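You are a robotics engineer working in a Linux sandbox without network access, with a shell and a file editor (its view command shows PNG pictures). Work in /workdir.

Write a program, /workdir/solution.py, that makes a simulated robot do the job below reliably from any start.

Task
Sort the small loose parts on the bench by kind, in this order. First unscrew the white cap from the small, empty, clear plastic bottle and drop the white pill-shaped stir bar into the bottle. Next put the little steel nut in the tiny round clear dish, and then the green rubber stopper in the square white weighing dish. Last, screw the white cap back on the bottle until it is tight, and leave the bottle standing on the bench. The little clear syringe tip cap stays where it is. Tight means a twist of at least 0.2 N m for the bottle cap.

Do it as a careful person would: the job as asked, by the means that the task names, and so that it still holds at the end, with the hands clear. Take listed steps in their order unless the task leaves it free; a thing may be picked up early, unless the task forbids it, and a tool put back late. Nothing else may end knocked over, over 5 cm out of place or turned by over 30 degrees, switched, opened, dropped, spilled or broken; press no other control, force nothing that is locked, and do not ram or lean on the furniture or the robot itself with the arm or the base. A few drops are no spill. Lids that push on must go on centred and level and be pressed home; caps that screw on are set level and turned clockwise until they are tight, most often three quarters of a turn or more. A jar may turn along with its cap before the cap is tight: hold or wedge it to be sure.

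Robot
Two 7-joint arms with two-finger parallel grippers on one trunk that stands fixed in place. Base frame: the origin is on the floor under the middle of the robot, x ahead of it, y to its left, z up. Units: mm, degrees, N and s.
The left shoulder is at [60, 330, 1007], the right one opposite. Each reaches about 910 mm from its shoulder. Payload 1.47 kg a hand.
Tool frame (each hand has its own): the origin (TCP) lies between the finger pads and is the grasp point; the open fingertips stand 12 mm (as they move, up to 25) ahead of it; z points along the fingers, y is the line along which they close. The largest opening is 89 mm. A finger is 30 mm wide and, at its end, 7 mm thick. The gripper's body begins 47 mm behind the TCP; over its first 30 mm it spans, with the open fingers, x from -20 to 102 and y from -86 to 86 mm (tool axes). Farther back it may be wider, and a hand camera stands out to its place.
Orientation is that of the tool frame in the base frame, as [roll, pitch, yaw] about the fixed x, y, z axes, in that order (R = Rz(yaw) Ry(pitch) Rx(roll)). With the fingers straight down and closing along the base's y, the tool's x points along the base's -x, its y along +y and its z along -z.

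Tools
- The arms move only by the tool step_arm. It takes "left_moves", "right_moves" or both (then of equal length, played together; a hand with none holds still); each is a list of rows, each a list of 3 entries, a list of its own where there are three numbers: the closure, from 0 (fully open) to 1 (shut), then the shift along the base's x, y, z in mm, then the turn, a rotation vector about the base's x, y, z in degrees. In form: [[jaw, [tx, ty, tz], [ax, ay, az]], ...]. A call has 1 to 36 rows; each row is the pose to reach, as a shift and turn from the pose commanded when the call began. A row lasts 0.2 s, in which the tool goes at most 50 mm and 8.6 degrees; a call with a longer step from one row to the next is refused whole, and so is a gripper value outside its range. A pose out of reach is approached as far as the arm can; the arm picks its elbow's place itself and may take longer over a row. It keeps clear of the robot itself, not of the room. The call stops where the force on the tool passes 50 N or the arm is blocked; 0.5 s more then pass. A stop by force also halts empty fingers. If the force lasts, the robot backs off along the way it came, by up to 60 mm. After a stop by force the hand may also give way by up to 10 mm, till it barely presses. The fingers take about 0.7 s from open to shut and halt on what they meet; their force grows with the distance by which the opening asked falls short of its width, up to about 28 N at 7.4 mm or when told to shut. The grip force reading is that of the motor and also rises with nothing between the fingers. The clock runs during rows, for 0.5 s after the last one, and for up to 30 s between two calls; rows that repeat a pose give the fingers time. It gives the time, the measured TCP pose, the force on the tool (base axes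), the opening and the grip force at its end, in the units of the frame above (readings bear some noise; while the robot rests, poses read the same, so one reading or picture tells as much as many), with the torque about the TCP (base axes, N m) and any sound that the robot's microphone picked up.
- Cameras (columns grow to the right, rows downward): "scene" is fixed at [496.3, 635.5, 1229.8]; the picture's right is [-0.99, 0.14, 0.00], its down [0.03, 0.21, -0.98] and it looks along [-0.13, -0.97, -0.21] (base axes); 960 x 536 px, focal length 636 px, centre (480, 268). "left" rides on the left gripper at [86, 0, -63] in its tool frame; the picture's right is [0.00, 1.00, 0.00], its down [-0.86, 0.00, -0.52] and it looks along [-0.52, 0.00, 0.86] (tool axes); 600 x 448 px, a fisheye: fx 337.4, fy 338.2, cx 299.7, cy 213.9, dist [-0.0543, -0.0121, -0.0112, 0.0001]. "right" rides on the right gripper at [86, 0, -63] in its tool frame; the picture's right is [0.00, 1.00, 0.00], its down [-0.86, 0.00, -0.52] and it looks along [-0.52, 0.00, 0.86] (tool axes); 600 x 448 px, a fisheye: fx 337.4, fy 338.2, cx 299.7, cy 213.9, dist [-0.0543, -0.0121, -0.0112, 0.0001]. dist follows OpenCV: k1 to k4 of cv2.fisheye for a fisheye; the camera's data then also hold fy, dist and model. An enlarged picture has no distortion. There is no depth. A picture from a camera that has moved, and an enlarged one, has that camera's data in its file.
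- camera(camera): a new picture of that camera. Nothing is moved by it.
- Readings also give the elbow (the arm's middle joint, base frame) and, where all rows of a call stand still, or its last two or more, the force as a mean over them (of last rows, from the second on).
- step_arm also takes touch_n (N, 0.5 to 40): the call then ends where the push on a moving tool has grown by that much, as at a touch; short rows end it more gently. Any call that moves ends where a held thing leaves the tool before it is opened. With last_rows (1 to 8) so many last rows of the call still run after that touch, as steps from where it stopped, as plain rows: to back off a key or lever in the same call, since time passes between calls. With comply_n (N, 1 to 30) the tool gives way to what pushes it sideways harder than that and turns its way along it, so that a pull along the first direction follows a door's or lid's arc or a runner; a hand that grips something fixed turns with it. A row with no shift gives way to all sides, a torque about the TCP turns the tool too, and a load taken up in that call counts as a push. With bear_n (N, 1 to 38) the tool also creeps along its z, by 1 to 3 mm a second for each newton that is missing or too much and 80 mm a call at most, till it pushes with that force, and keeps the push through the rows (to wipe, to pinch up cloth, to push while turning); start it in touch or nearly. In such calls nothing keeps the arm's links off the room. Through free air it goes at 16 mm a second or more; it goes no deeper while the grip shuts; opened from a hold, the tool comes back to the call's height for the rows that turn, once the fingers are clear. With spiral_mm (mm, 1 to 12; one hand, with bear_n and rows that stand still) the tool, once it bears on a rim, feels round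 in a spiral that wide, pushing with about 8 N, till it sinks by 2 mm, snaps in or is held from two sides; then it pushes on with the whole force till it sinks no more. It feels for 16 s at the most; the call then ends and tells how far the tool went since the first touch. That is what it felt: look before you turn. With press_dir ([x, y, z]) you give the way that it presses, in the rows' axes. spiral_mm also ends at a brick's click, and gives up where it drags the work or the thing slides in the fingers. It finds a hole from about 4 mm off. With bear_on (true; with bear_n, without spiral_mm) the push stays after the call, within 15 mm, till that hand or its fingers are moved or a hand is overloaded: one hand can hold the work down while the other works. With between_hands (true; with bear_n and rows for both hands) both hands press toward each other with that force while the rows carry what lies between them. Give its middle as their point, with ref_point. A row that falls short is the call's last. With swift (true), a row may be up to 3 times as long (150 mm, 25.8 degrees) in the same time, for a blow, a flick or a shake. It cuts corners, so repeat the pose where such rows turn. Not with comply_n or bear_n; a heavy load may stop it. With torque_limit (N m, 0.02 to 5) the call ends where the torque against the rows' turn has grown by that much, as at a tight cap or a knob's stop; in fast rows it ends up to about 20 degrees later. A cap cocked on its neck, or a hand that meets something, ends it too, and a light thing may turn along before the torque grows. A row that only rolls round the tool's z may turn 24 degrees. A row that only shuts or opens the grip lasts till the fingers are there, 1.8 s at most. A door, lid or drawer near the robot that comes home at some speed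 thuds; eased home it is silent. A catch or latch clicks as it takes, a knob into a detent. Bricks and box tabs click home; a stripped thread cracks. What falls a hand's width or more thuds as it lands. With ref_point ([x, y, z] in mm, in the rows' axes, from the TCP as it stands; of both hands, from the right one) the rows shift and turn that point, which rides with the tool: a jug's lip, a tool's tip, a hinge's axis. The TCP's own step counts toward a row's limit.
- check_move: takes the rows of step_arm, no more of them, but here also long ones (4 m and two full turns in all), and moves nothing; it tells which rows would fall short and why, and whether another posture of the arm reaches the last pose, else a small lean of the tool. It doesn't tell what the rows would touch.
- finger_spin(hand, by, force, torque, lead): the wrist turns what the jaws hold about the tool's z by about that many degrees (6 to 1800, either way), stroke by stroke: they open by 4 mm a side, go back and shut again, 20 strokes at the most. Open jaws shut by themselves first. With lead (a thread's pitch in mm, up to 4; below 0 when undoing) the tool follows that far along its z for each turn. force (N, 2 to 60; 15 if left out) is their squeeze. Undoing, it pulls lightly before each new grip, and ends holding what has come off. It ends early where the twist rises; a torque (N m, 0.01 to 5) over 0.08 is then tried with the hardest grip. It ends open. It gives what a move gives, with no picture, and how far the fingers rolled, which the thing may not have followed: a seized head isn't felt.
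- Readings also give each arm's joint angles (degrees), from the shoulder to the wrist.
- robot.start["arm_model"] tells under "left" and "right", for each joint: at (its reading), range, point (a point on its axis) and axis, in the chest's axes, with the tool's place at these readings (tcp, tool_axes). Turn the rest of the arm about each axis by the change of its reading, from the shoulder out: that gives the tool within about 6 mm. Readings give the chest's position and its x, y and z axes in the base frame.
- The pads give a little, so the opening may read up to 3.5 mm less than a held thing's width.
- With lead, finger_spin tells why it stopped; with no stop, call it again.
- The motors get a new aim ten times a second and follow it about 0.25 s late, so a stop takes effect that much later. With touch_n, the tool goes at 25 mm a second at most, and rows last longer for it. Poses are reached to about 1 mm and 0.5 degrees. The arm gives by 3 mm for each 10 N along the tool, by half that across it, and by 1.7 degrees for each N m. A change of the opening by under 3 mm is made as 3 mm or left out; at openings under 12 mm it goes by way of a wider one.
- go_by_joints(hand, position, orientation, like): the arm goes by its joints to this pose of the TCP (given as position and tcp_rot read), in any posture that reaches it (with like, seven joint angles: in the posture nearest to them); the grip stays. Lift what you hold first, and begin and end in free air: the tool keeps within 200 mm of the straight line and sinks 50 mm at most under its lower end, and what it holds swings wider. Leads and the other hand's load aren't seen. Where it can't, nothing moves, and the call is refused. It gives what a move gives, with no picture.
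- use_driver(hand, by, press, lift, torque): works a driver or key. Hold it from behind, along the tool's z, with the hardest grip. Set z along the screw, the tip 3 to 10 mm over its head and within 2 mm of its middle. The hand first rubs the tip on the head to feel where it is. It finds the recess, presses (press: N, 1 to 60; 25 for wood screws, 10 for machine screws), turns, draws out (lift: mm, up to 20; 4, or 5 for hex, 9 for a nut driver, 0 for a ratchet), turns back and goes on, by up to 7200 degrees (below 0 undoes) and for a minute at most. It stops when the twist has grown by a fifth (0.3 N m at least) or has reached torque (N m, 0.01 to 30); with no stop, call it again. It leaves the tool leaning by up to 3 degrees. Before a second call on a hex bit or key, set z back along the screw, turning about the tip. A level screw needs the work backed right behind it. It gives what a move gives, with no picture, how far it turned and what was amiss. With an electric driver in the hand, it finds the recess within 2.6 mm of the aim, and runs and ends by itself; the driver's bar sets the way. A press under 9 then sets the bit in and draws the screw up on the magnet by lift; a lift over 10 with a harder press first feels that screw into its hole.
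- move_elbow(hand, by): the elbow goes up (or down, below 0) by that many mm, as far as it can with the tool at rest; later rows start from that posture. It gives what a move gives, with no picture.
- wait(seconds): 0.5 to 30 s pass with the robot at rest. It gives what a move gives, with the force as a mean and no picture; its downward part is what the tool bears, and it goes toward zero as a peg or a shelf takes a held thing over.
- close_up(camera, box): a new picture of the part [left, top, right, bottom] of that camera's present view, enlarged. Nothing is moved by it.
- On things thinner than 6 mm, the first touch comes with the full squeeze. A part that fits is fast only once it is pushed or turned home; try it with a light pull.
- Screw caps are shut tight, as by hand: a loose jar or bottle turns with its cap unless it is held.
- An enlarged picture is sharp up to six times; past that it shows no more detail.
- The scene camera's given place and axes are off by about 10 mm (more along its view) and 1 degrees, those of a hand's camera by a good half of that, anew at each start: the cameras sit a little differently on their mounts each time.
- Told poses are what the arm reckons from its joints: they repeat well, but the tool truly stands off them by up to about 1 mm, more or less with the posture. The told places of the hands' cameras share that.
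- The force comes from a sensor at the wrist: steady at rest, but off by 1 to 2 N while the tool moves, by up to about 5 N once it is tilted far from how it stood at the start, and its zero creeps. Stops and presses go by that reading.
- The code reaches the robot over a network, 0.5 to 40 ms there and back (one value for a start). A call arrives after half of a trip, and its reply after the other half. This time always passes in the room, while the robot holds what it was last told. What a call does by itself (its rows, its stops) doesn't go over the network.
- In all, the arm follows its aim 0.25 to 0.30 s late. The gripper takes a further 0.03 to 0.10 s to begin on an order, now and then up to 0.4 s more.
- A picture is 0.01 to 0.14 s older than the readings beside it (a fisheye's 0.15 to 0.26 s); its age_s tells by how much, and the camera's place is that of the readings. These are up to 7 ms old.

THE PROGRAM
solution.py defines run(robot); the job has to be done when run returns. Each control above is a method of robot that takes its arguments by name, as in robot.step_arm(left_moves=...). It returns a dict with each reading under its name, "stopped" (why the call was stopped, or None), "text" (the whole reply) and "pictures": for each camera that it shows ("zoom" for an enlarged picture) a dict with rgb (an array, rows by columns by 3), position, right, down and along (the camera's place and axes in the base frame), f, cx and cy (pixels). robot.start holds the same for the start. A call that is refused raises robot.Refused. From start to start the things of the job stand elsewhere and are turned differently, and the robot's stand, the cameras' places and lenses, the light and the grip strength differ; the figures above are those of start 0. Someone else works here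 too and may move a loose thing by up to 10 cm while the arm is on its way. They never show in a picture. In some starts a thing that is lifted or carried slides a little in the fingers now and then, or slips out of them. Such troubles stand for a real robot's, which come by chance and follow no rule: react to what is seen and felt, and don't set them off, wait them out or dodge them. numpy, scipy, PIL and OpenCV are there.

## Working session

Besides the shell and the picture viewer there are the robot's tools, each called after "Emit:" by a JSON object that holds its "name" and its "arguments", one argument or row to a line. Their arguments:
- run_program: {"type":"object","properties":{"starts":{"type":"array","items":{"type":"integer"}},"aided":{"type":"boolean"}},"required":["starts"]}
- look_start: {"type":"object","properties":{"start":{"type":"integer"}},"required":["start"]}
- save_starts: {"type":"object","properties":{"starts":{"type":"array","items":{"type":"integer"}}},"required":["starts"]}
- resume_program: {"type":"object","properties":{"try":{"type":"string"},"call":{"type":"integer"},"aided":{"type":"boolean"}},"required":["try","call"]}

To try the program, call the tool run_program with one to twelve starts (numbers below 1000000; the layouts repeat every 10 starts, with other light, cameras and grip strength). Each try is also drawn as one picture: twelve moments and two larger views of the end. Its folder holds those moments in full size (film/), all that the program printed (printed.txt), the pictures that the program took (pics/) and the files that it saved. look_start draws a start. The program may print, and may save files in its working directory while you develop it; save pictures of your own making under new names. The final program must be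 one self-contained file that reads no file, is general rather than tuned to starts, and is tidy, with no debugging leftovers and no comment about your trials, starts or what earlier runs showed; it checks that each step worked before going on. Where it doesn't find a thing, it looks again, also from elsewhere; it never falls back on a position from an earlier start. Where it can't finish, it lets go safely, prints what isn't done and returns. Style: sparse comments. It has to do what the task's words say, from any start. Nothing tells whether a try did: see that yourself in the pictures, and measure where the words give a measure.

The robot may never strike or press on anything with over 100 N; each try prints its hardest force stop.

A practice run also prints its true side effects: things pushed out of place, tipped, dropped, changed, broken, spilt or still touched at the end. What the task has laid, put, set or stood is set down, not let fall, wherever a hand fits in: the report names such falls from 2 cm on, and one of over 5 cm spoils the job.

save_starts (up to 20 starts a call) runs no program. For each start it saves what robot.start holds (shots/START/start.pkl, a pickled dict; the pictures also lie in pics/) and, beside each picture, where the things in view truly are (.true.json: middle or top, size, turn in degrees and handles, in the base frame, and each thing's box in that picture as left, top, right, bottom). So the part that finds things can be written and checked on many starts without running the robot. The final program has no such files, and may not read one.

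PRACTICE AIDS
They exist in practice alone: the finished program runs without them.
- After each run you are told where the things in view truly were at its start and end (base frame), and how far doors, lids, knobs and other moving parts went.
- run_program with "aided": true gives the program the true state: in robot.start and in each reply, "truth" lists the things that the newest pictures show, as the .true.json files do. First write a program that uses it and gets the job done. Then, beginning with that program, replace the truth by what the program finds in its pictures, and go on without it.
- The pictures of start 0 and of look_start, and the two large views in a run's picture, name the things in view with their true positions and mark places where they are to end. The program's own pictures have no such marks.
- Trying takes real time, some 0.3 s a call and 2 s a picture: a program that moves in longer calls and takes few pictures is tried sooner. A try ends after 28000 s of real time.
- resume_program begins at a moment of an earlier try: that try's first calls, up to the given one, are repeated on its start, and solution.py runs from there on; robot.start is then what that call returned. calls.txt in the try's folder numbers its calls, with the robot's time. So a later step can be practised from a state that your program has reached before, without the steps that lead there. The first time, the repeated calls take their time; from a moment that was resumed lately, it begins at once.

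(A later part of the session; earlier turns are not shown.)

```bash
cd /workdir && cat build.sh && cat src/a_head.py src/b_hand.py src/c_view.py
```

```text
#!/bin/bash
cd /workdir; cat src/{a_head,b_hand,c_view,d_find,e_map,f_plan,g_job}.py > solution.py
[ "$1" = dev ] && cat src/z_debug.py >> solution.py
python3 -c "exec(open('solution.py').read())"; wc -l solution.py
"""Sorts the loose parts on the bench: stir bar into the bottle, nut and stopper into their dishes."""
from collections import namedtuple

import cv2
import numpy as np
from scipy import ndimage
from scipy.spatial.transform import Rotation

BENCH = 900.0
TRAVEL = 160.0  # fingertips over the bench between places
TIP = 25.0
FULL_GAP = 89.0
RIM = 109.0
WRIST_BACK, WRIST_REACH = 205.0, 690.0
CAMERA_PLACE = np.array([86.0, 0.0, -63.0])
CAMERA_AXES = np.column_stack([[0, 1, 0], [-0.8559, 0, -0.5171], [-0.5171, 0, 0.8559]])
UP = np.array([0.0, 0.0, 1.0])

Pose = namedtuple("Pose", "position axes")


class Retry(Exception):
    """A step went wrong and can be begun again."""


class Failed(Exception):
    """The job cannot be finished."""


def unit(degrees):
    return np.array([np.cos(np.radians(degrees)), np.sin(np.radians(degrees))])


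def bearing(v):
    return float(np.degrees(np.arctan2(v[1], v[0])))


def wrap(degrees, period=360.0):
    return (degrees + period / 2) % period - period / 2


def apart(a, b):
    return float(np.linalg.norm(np.asarray(a)[:2] - np.asarray(b)[:2]))


def at(xy, z):
    return np.array([xy[0], xy[1], z], float)


def turn(rotvec):
    return Rotation.from_rotvec(rotvec, degrees=True).as_matrix()


def attitude(azimuth, lean=(0.0, 0.0)):
    """Tool axes with the camera towards `azimuth` and the fingers swung from straight down by `lean` (degrees, in x and y)."""
    x = at(unit(azimuth), 0)
    return turn([lean[1], -lean[0], 0]) @ np.column_stack([x, np.cross(-UP, x), -UP])


def azimuth_and_lean(axes):
    z = axes[:, 2]
    lean = unit(bearing(z)) * np.degrees(np.arctan2(np.hypot(z[0], z[1]), -z[2]))
    return bearing(turn([-lean[1], lean[0], 0]) @ axes[:, 0]), lean


def raised(pose, by):
    return Pose(pose.position + by * UP, pose.axes)


class Hand:
    """One arm with its camera, moved in absolute poses."""

    def __init__(self, robot, state, name):
        self.robot, self.state, self.name = robot, state, name
        self.side = 1 if name == "left" else -1
        self.shoulder = np.array([60.0, 330.0 * self.side, 1007.0])
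        self.home = Pose(np.array([380.0, 400, 1150] if name == "left" else [330.0, -500, 1180]), attitude(-90 * self.side))
        lens = robot.start["pictures"][name]
        self.focal, self.centre, self.size = lens["f"], np.array([lens["cx"], lens["cy"]]), np.array(lens["rgb"].shape[1::-1])
        self.camera_offset = np.zeros(3)
        self.jaw = 1 - self.gap / FULL_GAP
        self.load = None
        self.aim = self.pose

    def read(self, key):
        return self.state[f"{self.name}_{key}"]

    @property
    def pose(self):
        return Pose(np.array(self.read("position"), float), Rotation.from_euler("xyz", self.read("tcp_rot"), degrees=True).as_matrix())

    @property
    def azimuth(self):
        return azimuth_and_lean(self.aim.axes)[0]

    @property
    def tips(self):
        return self.aim.position + TIP * self.aim.axes[:, 2]

    @property
    def gap(self):
        return self.read("finger_gap")

    @property
    def twist(self):
        return self.read("torque")[2]

    def outward(self, xy):
        return bearing(np.asarray(xy)[:2] - self.shoulder[:2])

    def reaches(self, pose, spare=0.0):
        return np.linalg.norm(pose.position - WRIST_BACK * pose.axes[:, 2] - self.shoulder) <= WRIST_REACH + spare

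    def hover(self, xy, height, azimuth):
        """The fingertips over a place, leaning no more than the reach demands."""
        for lean in range(0, 62, 2):
            axes = attitude(azimuth, lean * unit(self.outward(xy)))
            pose = Pose(at(xy, BENCH + height) - TIP * axes[:, 2], axes)
            if self.reaches(pose):
                break
        return pose

    def path(self, *poses, step=45.0):
        """Straight moves through the poses; the wrist turns the way that keeps it off its stop."""
        start, (az0, lean0) = self.aim.position, azimuth_and_lean(self.aim.axes)
        wound = self.side * self.read("joint angles")[6]
        wound += wrap(az0 - self.outward(start) - wound)
        rows = []
        for end, axes in poses:
            az1, lean1 = azimuth_and_lean(axes)
            spin = wrap(az1 - az0)
            after = wound + spin - wrap(self.outward(end) - self.outward(start))
            if abs(spin) > 10:
                spin, after = spin + wrap(after) - after, wrap(after)
            shift, swing = np.linalg.norm(end - start), np.linalg.norm(lean1 - lean0)
            rolls_only = shift < 0.01 and np.linalg.norm([lean0, lean1]) < 0.01
            n = int(np.ceil(max(1, shift / step, (abs(spin) + swing) / (20.0 if rolls_only else 8.2))))
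            rows += [Pose(start + (end - start) * k, attitude(az0 + spin * k, lean0 + (lean1 - lean0) * k)) for k in np.arange(1, n + 1) / n]
            start, az0, lean0, wound = end, az1, lean1, after
        return rows

    def rows(self, poses):
        return [[float(self.jaw), (p - self.aim.position).tolist(), Rotation.from_matrix(r @ self.aim.axes.T).as_rotvec(degrees=True).tolist()]
                for p, r in poses]

    def feel(self, *poses, gap=None, step=45.0, settle=0, **options):
        """Moves; returns why it was stopped, or None."""
        if gap is not None:
            self.jaw = 1 - gap / FULL_GAP
        rows = self.path(*poses, step=step)
        return play({self: rows + rows[-1:] * settle}, **options)

    def move(self, *poses, settle=1, **options):
        if self.feel(*poses, settle=settle, **options):
            raise Retry(f"the {self.name} hand met something")
        if np.linalg.norm(self.pose.position - poses[-1].position) > 6:
            raise Retry(f"the {self.name} hand fell short")

    def set_gap(self, gap):
        if gap:
            self.load = None
        self.feel(self.aim, gap=gap, settle=1)

    def change_posture(self, pose, like):
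        orientation = Rotation.from_matrix(pose.axes).as_euler("xyz", degrees=True).tolist()
        self.state.update(self.robot.go_by_joints(hand=self.name, position=pose.position.tolist(), orientation=orientation, like=list(like)))
        self.aim = self.pose

    def picture(self, centre, half):
        half = min(half, self.size.min() / 2)
        centre = np.clip(centre, half, self.size - half)
        reply = self.robot.close_up(camera=self.name, box=[int(v) for v in (*(centre - half), *(centre + half))])
        return View(reply["pictures"]["zoom"], self.gap, self.camera_offset)

    def look(self, point, half):
        """An enlarged picture that shows `half` mm to each side of the point."""
        ray = CAMERA_AXES.T @ (self.aim.axes.T @ (point - self.aim.position) - CAMERA_PLACE - self.camera_offset)
        angle = np.arctan2(np.hypot(ray[0], ray[1]), ray[2])
        return self.picture(self.centre + self.focal * angle * unit(bearing(ray)), self.focal * np.arctan2(half, np.linalg.norm(ray)))


def play(paths, **options):
    """Runs the hands' paths side by side; returns why they were stopped, or None."""
    length = max(len(p) for p in paths.values())
    paths = {hand: p + p[-1:] * (length - len(p)) for hand, p in paths.items()}
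    for part in np.array_split(np.arange(length), int(np.ceil(length / 30))):
        moves = {f"{hand.name}_moves": hand.rows([p[k] for k in part]) for hand, p in paths.items()}
        reply = next(iter(paths)).robot.step_arm(**moves, **options)
        for hand, p in paths.items():
            hand.state.update(reply)
            as_asked = not reply["stopped"] and "bear_n" not in options and np.linalg.norm(p[part[-1]].position - hand.pose.position) < 4
            hand.aim = p[part[-1]] if as_asked else hand.pose
        for hand in paths:
            if hand.load and hand.gap < 0.6 * hand.load.width:
                raise Retry(f"the {hand.load.kind} slipped out")
        if reply["stopped"]:
            return reply["stopped"]
    return None


def fingertip(gap):
    """How far the fingertips stand ahead of the TCP."""
    return float(np.interp(gap, [0, 10, 20, 33, 50, 70, 89], [24.3, 25.2, 25.2, 24.8, 22.8, 18.5, 12.2]))


class Grid:
    """A level raster; index [i, j] runs along x and y."""

    def __init__(self, low, high, step):
        self.low, self.step = np.asarray(low, float), step
        self.shape = tuple(int(n) + 1 for n in (np.asarray(high) - self.low) / step)

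    @classmethod
    def around(cls, centre, half, step):
        return cls(np.asarray(centre)[:2] - half, np.asarray(centre)[:2] + half, step)

    def place(self, index):
        return self.low + self.step * np.asarray(index, float)

    def index(self, xy):
        return (np.asarray(xy)[..., :2] - self.low) / self.step

    def points(self):
        return self.place(np.moveaxis(np.indices(self.shape), 0, -1))


class View:
    """An enlarged picture of a hand's camera, with the hand's pose; `offset` corrects the camera's told place."""

    def __init__(self, picture, gap, offset):
        self.rgb, self.focal = np.asarray(picture["rgb"], np.float32), picture["f"]
        camera = np.column_stack([picture["right"], picture["down"], picture["along"]])
        self.lens = np.array([[self.focal, 0, picture["cx"]], [0, self.focal, picture["cy"]], [0, 0, 1]]) @ camera.T
        self.gap, self.offset = gap, offset
        self.axes = camera @ CAMERA_AXES.T
        self.position = picture["position"] - self.axes @ CAMERA_PLACE

    @property
    def eye(self):
        return self.position + self.axes @ (CAMERA_PLACE + self.offset)

    def project(self, points):
        q = (np.asarray(points) - self.eye) @ self.lens.T
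        return q[..., :2] / np.maximum(q[..., 2:], 1e-6)

    def project_tool(self, points):
        return self.project(self.position + np.asarray(points) @ self.axes.T)

    def clear(self):
        """1 where the picture is not taken up by the hand's own fingers."""
        mask = np.ones(self.rgb.shape[:2], np.float32)
        tip, inner = fingertip(self.gap), self.gap / 2 - 1.2
        for side in (-1, 1):
            for outer, front, back in ((inner + 9.5, tip + 1.2, tip - 12), (inner + 16, tip - 9, -25), (95, tip - 45, -45)):
                corners = [[x, side * y, z] for x in (-16.5, 16.5) for y in (inner, outer) for z in (front, back)]
                outline = np.clip(self.project_tool(corners), -5000, 5000).astype(np.int32)
                cv2.fillConvexPoly(mask, cv2.convexHull(outline), 0)
        return mask

    def bench_colour(self):
        pixels = self.rgb[::6, ::6].reshape(-1, 3)
        tone = pixels.mean(1)
        return np.median(pixels[tone >= np.percentile(tone, 65)], axis=0)

    def onto(self, image, grid, height):
        """The image as it falls on the level plane `height` over the bench."""
        corner = at(grid.low, BENCH + height) - self.eye
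        warp = self.lens @ np.column_stack([[0, grid.step, 0], [grid.step, 0, 0], corner])
        return cv2.warpPerspective(image, warp, grid.shape[::-1], flags=cv2.INTER_LINEAR | cv2.WARP_INVERSE_MAP)

    def flatten(self, grid, height):
        """Colours on that plane, and where they are valid."""
        centre = at(grid.place(np.array(grid.shape) / 2), BENCH + height)
        pixels = grid.step * self.focal / np.linalg.norm(centre - self.eye)
        image = cv2.GaussianBlur(self.rgb, (0, 0), 0.4 * pixels) if pixels > 1.2 else self.rgb
        return self.onto(image, grid, height), self.onto(self.clear(), grid, height) > 0.99


def camera_offset(views):
    """Where the camera really sits against its told place (tool axes), from the outline of the open fingers."""
    brightest = np.max([cv2.GaussianBlur(v.rgb.mean(2), (0, 0), 1.3) for v in views], axis=0) + 8
    view = views[0]
    tip, inner = fingertip(view.gap), view.gap / 2
    edges = [([15, inner + 3, tip], [15, inner + 6, tip], [1, 0, 1]),
             ([15, inner + 7, tip - 2], [15, inner + 7, tip - 9], [0, 1, 0]),
             ([11, inner, tip - 1], [-10, inner, tip - 1], [0, -1, 0]),
             ([-14, inner, tip - 5], [-14, inner, tip - 14], [-1, -1, 0])]
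    points = np.concatenate([np.linspace(a, b, 6) * [1, side, 1] for a, b, _ in edges for side in (-1, 1)])
    outward = np.concatenate([np.tile(n, (6, 1)) * [1, side, 1] for _, _, n in edges for side in (-1, 1)])
    outward = 0.4 * outward / np.linalg.norm(outward, axis=1, keepdims=True)

    def contrast(offsets):
        pixels = [view.project_tool(points + k * outward + view.offset - offsets[:, None]) for k in (1, -1)]
        bright, dark = [ndimage.map_coordinates(brightest, [p[..., 1], p[..., 0]], order=1, mode="nearest") for p in pixels]
        return np.tanh(2 * (bright - dark) / (bright + dark)).mean(1)

    sight = np.array([[0.66, 0, 0.75], [0, 1, 0], [-0.75, 0, 0.66]])
    best = np.zeros(3)
    for span, count in ((18, 61), (1.2, 13), (0.3, 7)):
        across, along = np.linspace(-span, span, count), np.linspace(-span, span, 13) * (1 if span > 5 else 3)
        offsets = best + np.stack(np.meshgrid(across, across, along), -1).reshape(-1, 3) @ sight
        scores = contrast(offsets)
        best = offsets[np.argmax(scores)]
    return best
```

```bash
cd /workdir && cat src/d_find.py src/e_map.py src/f_plan.py
```

```text
def rounded_box(length, width, radius):
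    """Points and normals along a rounded rectangle; a circle where the radius is half its size."""
    angles = np.radians(np.arange(0, 361, 2.0) + 1)
    normals = np.column_stack([np.cos(angles), np.sin(angles)])
    corners = np.sign(normals) * (np.array([length, width]) / 2 - radius) + radius * normals
    run = np.r_[0, np.cumsum(np.linalg.norm(np.diff(corners, axis=0), axis=1))]
    even = np.linspace(0, run[-1], 600, endpoint=False)
    points = np.interp(even, run, corners[:, 0]) + 1j * np.interp(even, run, corners[:, 1])
    tangents = np.roll(points, -1) - np.roll(points, 1)
    return points, -1j * tangents / np.abs(tangents)


def ring(radius):
    return rounded_box(2 * radius, 2 * radius, radius)


# outlines: (height over the bench, outline, weight); core: radius of the solid middle; alone: radius of the bare bench around it.
Shape = namedtuple("Shape", "outlines core alone period turns", defaults=(0, 360, 1))
SHAPES = {
    "capped": Shape([(111.5, ring(16.3), 1.0), (91, ring(16.5), 0.4), (75, ring(30.8), 0.5)], 12),
    "bottle": Shape([(109, ring(12), 1.0), (109, ring(10), 0.7), (75, ring(30.8), 0.8)], 8),
    "cap": Shape([(20.5, ring(16.3), 1.0), (0, ring(16.5), 0.4)], 12),
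    "bar": Shape([(4, rounded_box(18.5, 8.4, 1), 1.0)], 3, 15, 180, 18),
    "nut": Shape([(4, ring(5.8), 1.0), (5, ring(2.7), 0.5)], 2.2, 12),
    "dish": Shape([(7, ring(21.3), 1.0), (1, ring(21), 0.7)], 16),
    "tray": Shape([(26, rounded_box(74, 74, 12), 1.0)], 30, 0, 90, 22),
}
Sighting = namedtuple("Sighting", "score xy turn pose", defaults=(0.0, "upright"))


def edges_of(image, valid, step):
    """Sharp edges of any contrast, as complex numbers with twice the angle of their normal."""
    sigma = max(0.8, 0.35 / step)
    detail = cv2.GaussianBlur(image, (0, 0), sigma) - cv2.GaussianBlur(image, (0, 0), 4 * sigma)
    gradient = cv2.Sobel(detail, -1, 0, 1, scale=sigma / 8) + 1j * cv2.Sobel(detail, -1, 1, 0, scale=sigma / 8)
    valid = ndimage.binary_erosion(valid, iterations=int(4 * sigma), border_value=1)
    energy = (np.abs(gradient) ** 2).mean(2).astype(np.float32) * valid
    grain = max(0.06, np.percentile(energy[valid], 35) * 5) if valid.any() else 1.0
    field = (gradient ** 2).mean(2) * valid / (0.6 * energy + 0.6 * cv2.GaussianBlur(energy, (0, 0), 3 * sigma) + grain)
    return field.astype(np.complex64), energy / grain


def stamp(points, values, step, blur):
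    half = int(np.abs(points).max() / step + 3 * blur + 2)
    kernel = np.zeros((2 * half + 1,) * 2, np.float32)
    np.add.at(kernel, (np.rint(points.real / step).astype(int) + half, np.rint(points.imag / step).astype(int) + half), values / len(points))
    return cv2.GaussianBlur(kernel, (0, 0), blur)


def correlate(image, kernel):
    return cv2.filter2D(np.ascontiguousarray(image, np.float32), -1, kernel, borderType=cv2.BORDER_CONSTANT)


def tint(colours, bench):
    relative = (colours + 5) / (bench + 5)
    return np.ptp(relative, axis=-1) / relative.max(-1)


def misfit(view, grid, kind, image, valid, energy):
    """How far each place's colours and surroundings speak against the thing."""
    shape, bench = SHAPES[kind], view.bench_colour()
    core = cv2.blur(image, (int(1.6 * shape.core / grid.step) | 1,) * 2)
    tone = core.mean(2) / bench.mean()
    doubt = 3 * np.maximum(0, tint(core, bench) - (0.3 if kind == "nut" else 0.14))
    doubt += 1 - cv2.blur(valid.astype(np.float32), (int(2 * shape.core / grid.step) | 1,) * 2)
    if kind != "nut":
        doubt += 2 * np.maximum(0, 0.55 - tone)
    if shape.alone:
        around = stamp(ring(shape.alone)[0], 1, grid.step, 1 / grid.step)
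        seen = np.maximum(correlate(valid, around), 0.1)
        outside = np.maximum(correlate(image.mean(2) * valid, around) / seen / bench.mean(), 0.01)
        doubt += 0.6 * correlate(energy > 8, around) / seen + 2 * np.maximum(0, 0.6 - outside)
        doubt += 2 * np.maximum(0, tone / outside - 0.7 if kind == "nut" else 0.8 - tone / outside)
    return doubt


def sightings(view, grid, kind, count=5):
    """The places of the grid where the thing fits the picture best."""
    if kind == "stopper":
        return green_sightings(view, grid)
    shape = SHAPES[kind]
    planes = {height: view.flatten(grid, height) for height, _, _ in shape.outlines}
    edges = {height: edges_of(*plane, grid.step) for height, plane in planes.items()}
    blur = max(0.7, 0.4 / grid.step)
    best, turns = np.full(grid.shape, -1, np.float32), np.zeros(grid.shape)
    for angle in np.arange(shape.turns) * shape.period / shape.turns:
        spin, score = np.exp(1j * np.radians(angle)), 0
        for height, (points, normals), weight in shape.outlines:
            for part in (np.real, np.imag):
                kernel = stamp(points * spin, part((normals * spin) ** 2), grid.step, blur)
                score += weight * correlate(part(edges[height][0]), kernel)
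        turns[score > best] = angle
        best = np.maximum(best, score)
    top = shape.outlines[0][0]
    best = best / sum(weight for _, _, weight in shape.outlines) - misfit(view, grid, kind, *planes[top], edges[top][1])
    peaks = np.argwhere((best == ndimage.maximum_filter(best, int(16 / grid.step))) & (best > 0.15))
    found = [Sighting(float(best[i, j]), grid.place((i, j)), turns[i, j]) for i, j in peaks]
    return sorted(found, key=lambda s: -s.score)[:count]


def green_sightings(view, grid):
    """Fits the stopper, on either end or on its side, to each green patch."""
    red, green, blue = np.moveaxis(cv2.GaussianBlur(view.rgb, (0, 0), 1) / view.bench_colour(), -1, 0)
    mask = (green - np.maximum(red, blue) > 0.2 * green + 0.02).astype(np.float32)
    labels, _ = ndimage.label(view.onto(mask, grid, 20) > 0.5)
    valid = view.onto(view.clear(), grid, 20) > 0.5
    poses = [("upright", 0, UP, 18), ("inverted", 0, -UP, 18)]
    poses += [("lying", a, at(0.98 * unit(a), 0.17), 11) for a in range(0, 360, 15)]
    found = []
    for label in np.flatnonzero(np.bincount(labels.ravel())[1:] * grid.step ** 2 > 250) + 1:
        patch = labels == label
        middle, fits = grid.place(ndimage.center_of_mass(patch)), []
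        for pose, angle, axis, height in poses:
            across = np.linalg.svd(axis[None])[2][1:]
            circle = np.array([unit(a) for a in range(0, 360, 20)]) @ across
            xy = middle
            for _ in range(3):
                drawn = np.zeros(grid.shape, np.uint8)
                for part in (((18, 13.3), (6, 13.3)), ((6, 10.5), (-18, 8.3))):
                    rays = np.concatenate([at(xy, BENCH + height) + axis * h + circle * r for h, r in part]) - view.eye
                    outline = grid.index(view.eye + rays * (BENCH + 20 - view.eye[2]) / rays[:, 2:])
                    cv2.fillConvexPoly(drawn, cv2.convexHull(np.rint(8 * outline[:, ::-1]).astype(np.int32)), 1, shift=3)
                drawn &= valid
                if drawn.any():
                    xy = xy + middle - grid.place(np.argwhere(drawn).mean(0))
            overlap = (drawn & patch).sum() / (drawn | patch).sum()
            fits.append(Sighting(overlap - 0.25 + 0.02 * (pose == "upright"), xy, angle, pose))
        found.append(max(fits, key=lambda s: s.score))
    return sorted(found, key=lambda s: -s.score)


def agreed(sighted):
    """Joins the sightings of several pictures; a place counts by its two best."""
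    rest, joined = sorted(sighted, key=lambda s: -s.score), []
    while rest:
        near = [np.linalg.norm(s.xy - rest[0].xy) < 9 for s in rest]
        group = [s for s, close in zip(rest, near) if close]
        rest = [s for s, close in zip(rest, near) if not close]
        joined.append(group[0]._replace(score=sum(s.score for s in group[:2]) / 2, xy=np.mean([s.xy for s in group[:3]], axis=0)))
    return sorted(joined, key=lambda s: -s.score)


def cover(view):
    """1 where the picture shows something other than the bare bench."""
    bench, smooth = view.bench_colour(), cv2.GaussianBlur(view.rgb, (0, 0), 1)
    energy = edges_of(view.rgb, view.clear() > 0, 1.0)[1]
    marks = (smooth.mean(2) < 0.55 * bench.mean()) | (tint(smooth, bench) > 0.13) | (energy > 6)
    marks = cv2.morphologyEx(marks.astype(np.uint8), cv2.MORPH_CLOSE, np.ones((9, 9), np.uint8))
    holes, _ = ndimage.label(marks == 0)
    marks |= (np.bincount(holes.ravel()) < (0.14 * view.focal) ** 2)[holes]
    return cv2.dilate(marks, np.ones((5, 5), np.uint8)).astype(np.float32)


class Clutter:
    """What else stands on the bench, as the space that looks covered in every picture."""

    STEP, LEVELS = 4.0, 45

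    def __init__(self, views):
        self.grid = grid = Grid([300, -600], [900, 620], self.STEP)
        x = grid.points()[..., 0]
        masks = [(view, cover(view), view.clear()) for view in views]

        def votes(height, front):
            seen, covered = np.zeros(grid.shape), np.zeros(grid.shape)
            for view, marks, clear in masks:
                behind = view.eye[0] + (x - view.eye[0]) * (view.eye[2] - BENCH) / (view.eye[2] - BENCH - height)
                visible = (view.onto(clear, grid, height) > 0.99) & (behind > front)
                seen += visible
                covered += visible & (view.onto(marks, grid, height) > 0.3)
            return seen, covered

        seen, covered = votes(0, 0)
        border = (covered.sum(1) > 0.55 * seen.sum(1)) & (x[:, 0] < 530)
        self.front = x[border, 0].max(initial=390)
        standing, self.height = x > self.front + 8, np.zeros(grid.shape)
        for height in np.arange(12, 136, 8.0):
            seen, covered = votes(height, self.front + 6)
            standing &= covered == seen
            self.height[standing] = height + 4
        thin = (self.height > 0) & ~ndimage.binary_opening(self.height > 0, np.ones((1, 4)))
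        seams = ndimage.binary_dilation(thin.sum(0) > 15)[None] & thin
        self.height = ndimage.grey_closing(np.where(seams, 0, self.height), 5)
        self.distance = None

    def forget(self, xy, radius):
        self.height[np.linalg.norm(self.grid.points() - xy, axis=2) < radius] = 0
        self.distance = None

    def room(self, points):
        """Distance from each point to the clutter."""
        if self.distance is None:
            self.distance = ndimage.distance_transform_edt(self.height[..., None] <= self.STEP * np.arange(self.LEVELS), self.STEP)
        index = np.concatenate([self.grid.index(points), (points[..., 2:] - BENCH) / self.STEP], axis=-1)
        return ndimage.map_coordinates(self.distance, np.moveaxis(index, -1, 0), order=1, mode="nearest")


def block(x, y, z):
    axes = [np.linspace(low, high, int((high - low) / 13) + 2) for low, high in (x, y, z)]
    return np.stack(np.meshgrid(*axes), -1).reshape(-1, 3)


def hand_points(gap):
    """Points over the gripper, its camera and the wrist, in tool axes."""
    tip, inner, knuckle = fingertip(gap), gap / 2, np.interp(gap, [0, 33, 89], [60, 68, 88])
    finger = np.concatenate([block((-15, 15), (inner, inner + 7), (tip - 11, tip)), block((-15, 15), (inner, inner + 13), (tip - 40, tip - 11)),
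                             block((-15, 15), (inner + 13, knuckle), (-50, -36))])
    wrist = [at(42 * unit(a), z) for a in range(0, 360, 40) for z in range(-280, -140, 25)]
    return np.concatenate([finger, finger * [1, -1, 1], block((-26, 36), (-51, 51), (-60, -47)), block((-26, 36), (-51, 51), (-140, -100)),
                           block((40, 114), (-13, 13), (-75, -62)), block((-59, -33), (-18, 18), (-117, -77)), wrist])


# Upright cylinders (radius, height) that each thing fills.
BULK = {"capped": [(31, 82), (17, 112)], "bottle": [(31, 82), (12, 109)], "cap": [(17, 21)], "bar": [(10, 8)], "nut": [(6, 5)],
        "dish": [(22, 7)], "stopper": [(16, 36)], "tray": [(48, 26)]}

# middle, tips: heights of the grasp point and the fingertips; offsets: where along the tool's x the thing may lie.
Grip = namedtuple("Grip", "middle tips opening widths offsets aligned")
GRIPS = {
    ("bar", "upright"): Grip(4, 0, 24, (6, 10), (-11,), True),
    ("nut", "upright"): Grip(2.5, 0, 26, (8.5, 14), (0, -9, 9), False),
    ("stopper", "upright"): Grip(30, 21, 44, (20, 29), (0,), False),
    ("stopper", "inverted"): Grip(28, 19, 40, (12, 23), (0,), False),
    ("stopper", "lying"): Grip(12, 4, 44, (16, 29), (0,), True),
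    ("cap", "upright"): Grip(14, 6, 50, (30, 35), (0,), False),
}

# middle, up, along: the thing's grasp point and axes in the tool frame; under: how far it reaches below that point.
Load = namedtuple("Load", "kind width middle up along under")
Plan = namedtuple("Plan", "cost pose")


class Bench:
    """What is believed to stand where, and the poses that keep clear of it."""

    def __init__(self):
        self.things, self.clutter, self.lane = {}, None, []

    def room(self, points, ignore=()):
        room = self.clutter.room(points)
        bulks = [(seen.xy, *b) for kind, seen in self.things.items() if kind not in ignore for b in BULK[kind]]
        for xy, radius, height in bulks + self.lane:
            beside = np.maximum(0, np.linalg.norm(points[..., :2] - xy, axis=-1) - radius)
            room = np.minimum(room, np.hypot(beside, np.maximum(0, points[..., 2] - BENCH - height)))
        return room

    def crowding(self, pose, points, ignore):
        """0 for a pose with room to spare, over 1 for one that would touch something."""
        tight = np.maximum(0, 1 - self.room(pose.position + points @ pose.axes.T, ignore) / 22) ** 2
        return tight.max() + 0.03 * tight.sum()

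    def best_pose(self, hand, point, floor, opening, holds, azimuths, ignore, price):
        """The roomiest pose in reach that has a tool point of `holds` over `point` and its fingertips `floor` over the bench."""
        outward, points = hand.outward(point), hand_points(opening)
        corners = np.array([[x, y * (opening / 2 + 7), TIP] for x in (-15, 15) for y in (-1, 1)])
        plans = []
        for azimuth in azimuths:
            if abs(wrap(azimuth - outward)) > 140:
                continue
            for direction in (outward, outward + wrap(azimuth - outward, 180)):
                for lean in range(0, 34, 2):
                    axes = attitude(azimuth, lean * unit(direction))
                    height = BENCH + floor - (corners @ axes[2]).min()
                    poses = [Pose(at(point - (axes @ hold(axes, height))[:2], height), axes) for hold in holds]
                    if hand.reaches(poses[0]):
                        effort = 0.004 * lean + 0.0004 * abs(wrap(azimuth - hand.azimuth)) + 0.0006 * max(0, abs(wrap(azimuth - outward)) - 90)
                        plans += [Plan(self.crowding(p, points, ignore) + effort + 0.05 * max(0, axes[0, 0]) + price(p), p) for p in poses]
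                        break
                if lean == 0:
                    break
        return min(plans, key=lambda plan: plan.cost, default=Plan(np.inf, None))

    def grasp(self, hand, kind, azimuths=None):
        seen = self.things[kind]
        grip = GRIPS[kind, seen.pose]
        middle = at(seen.xy, BENCH + grip.middle)
        holds = [lambda axes, height, x=x: [x, 0, (middle[2] - height - x * axes[2, 0]) / axes[2, 2]] for x in grip.offsets]

        def price(pose):
            x, _, depth = pose.axes.T @ (middle - pose.position)
            return 0.15 * max(0, depth - TIP + grip.middle - grip.tips) + 0.005 * abs(x - grip.offsets[0])

        if grip.aligned:
            azimuths = [a for a in (seen.turn, seen.turn + 180) if azimuths is None or abs(wrap(a - azimuths[0])) < 90]
        return self.best_pose(hand, seen.xy, grip.tips, grip.opening, holds, azimuths or range(0, 360, 10), [kind], price)

    def release(self, hand, load, xy, floor, ignore, azimuths=None):
        def price(pose):
            return (0.03 if load.kind in ("cap", "stopper") else 0.003) * np.degrees(np.arccos(min(1, pose.axes[2] @ load.up)))

        return self.best_pose(hand, xy, floor, load.width + 14, [lambda *_: load.middle], azimuths or range(0, 360, 10), ignore, price)

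    def free_spot(self, near, hands):
        """Bare bench close to `near` that the hands reach from straight above."""
        places = Grid([self.clutter.front + 50, -450], [750, 450], 10.0).points().reshape(-1, 2)
        for hand in hands:
            places = places[np.linalg.norm(places - hand.shoulder[:2], axis=1) < 640]
        low, high = (self.room(np.column_stack([places, np.full(len(places), BENCH + h)])) for h in (4, 70))
        cost = 4 * np.maximum(0, 62 - low) + 3 * np.maximum(0, 85 - high) + 0.5 * np.linalg.norm(places - near, axis=1)
        return places[np.argmin(cost)]

    def hold_poses(self, holder, turner, kind):
        """Poses for holding the bottle from the side, the roomiest first."""
        xy, points, plans = self.things[kind].xy, hand_points(FULL_GAP), []
        for swing in (*range(15, 61, 5), *range(-45, -14, 5)):
            heading = holder.outward(xy) + swing
            if abs(wrap(heading - turner.outward(xy))) < 110:
                pose = hold_pose(xy, heading)
                plans.append(Plan(self.crowding(pose, points, [kind]) + 0.003 * abs(abs(swing) - 32) + 0.15 * (swing < 0), pose))
        return [plan.pose for plan in sorted(plans, key=lambda plan: plan.cost)]


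def hold_pose(xy, heading):
    return Pose(at(xy - 8 * unit(heading), BENCH + 54), attitude(heading, 80 * unit(heading)))
```

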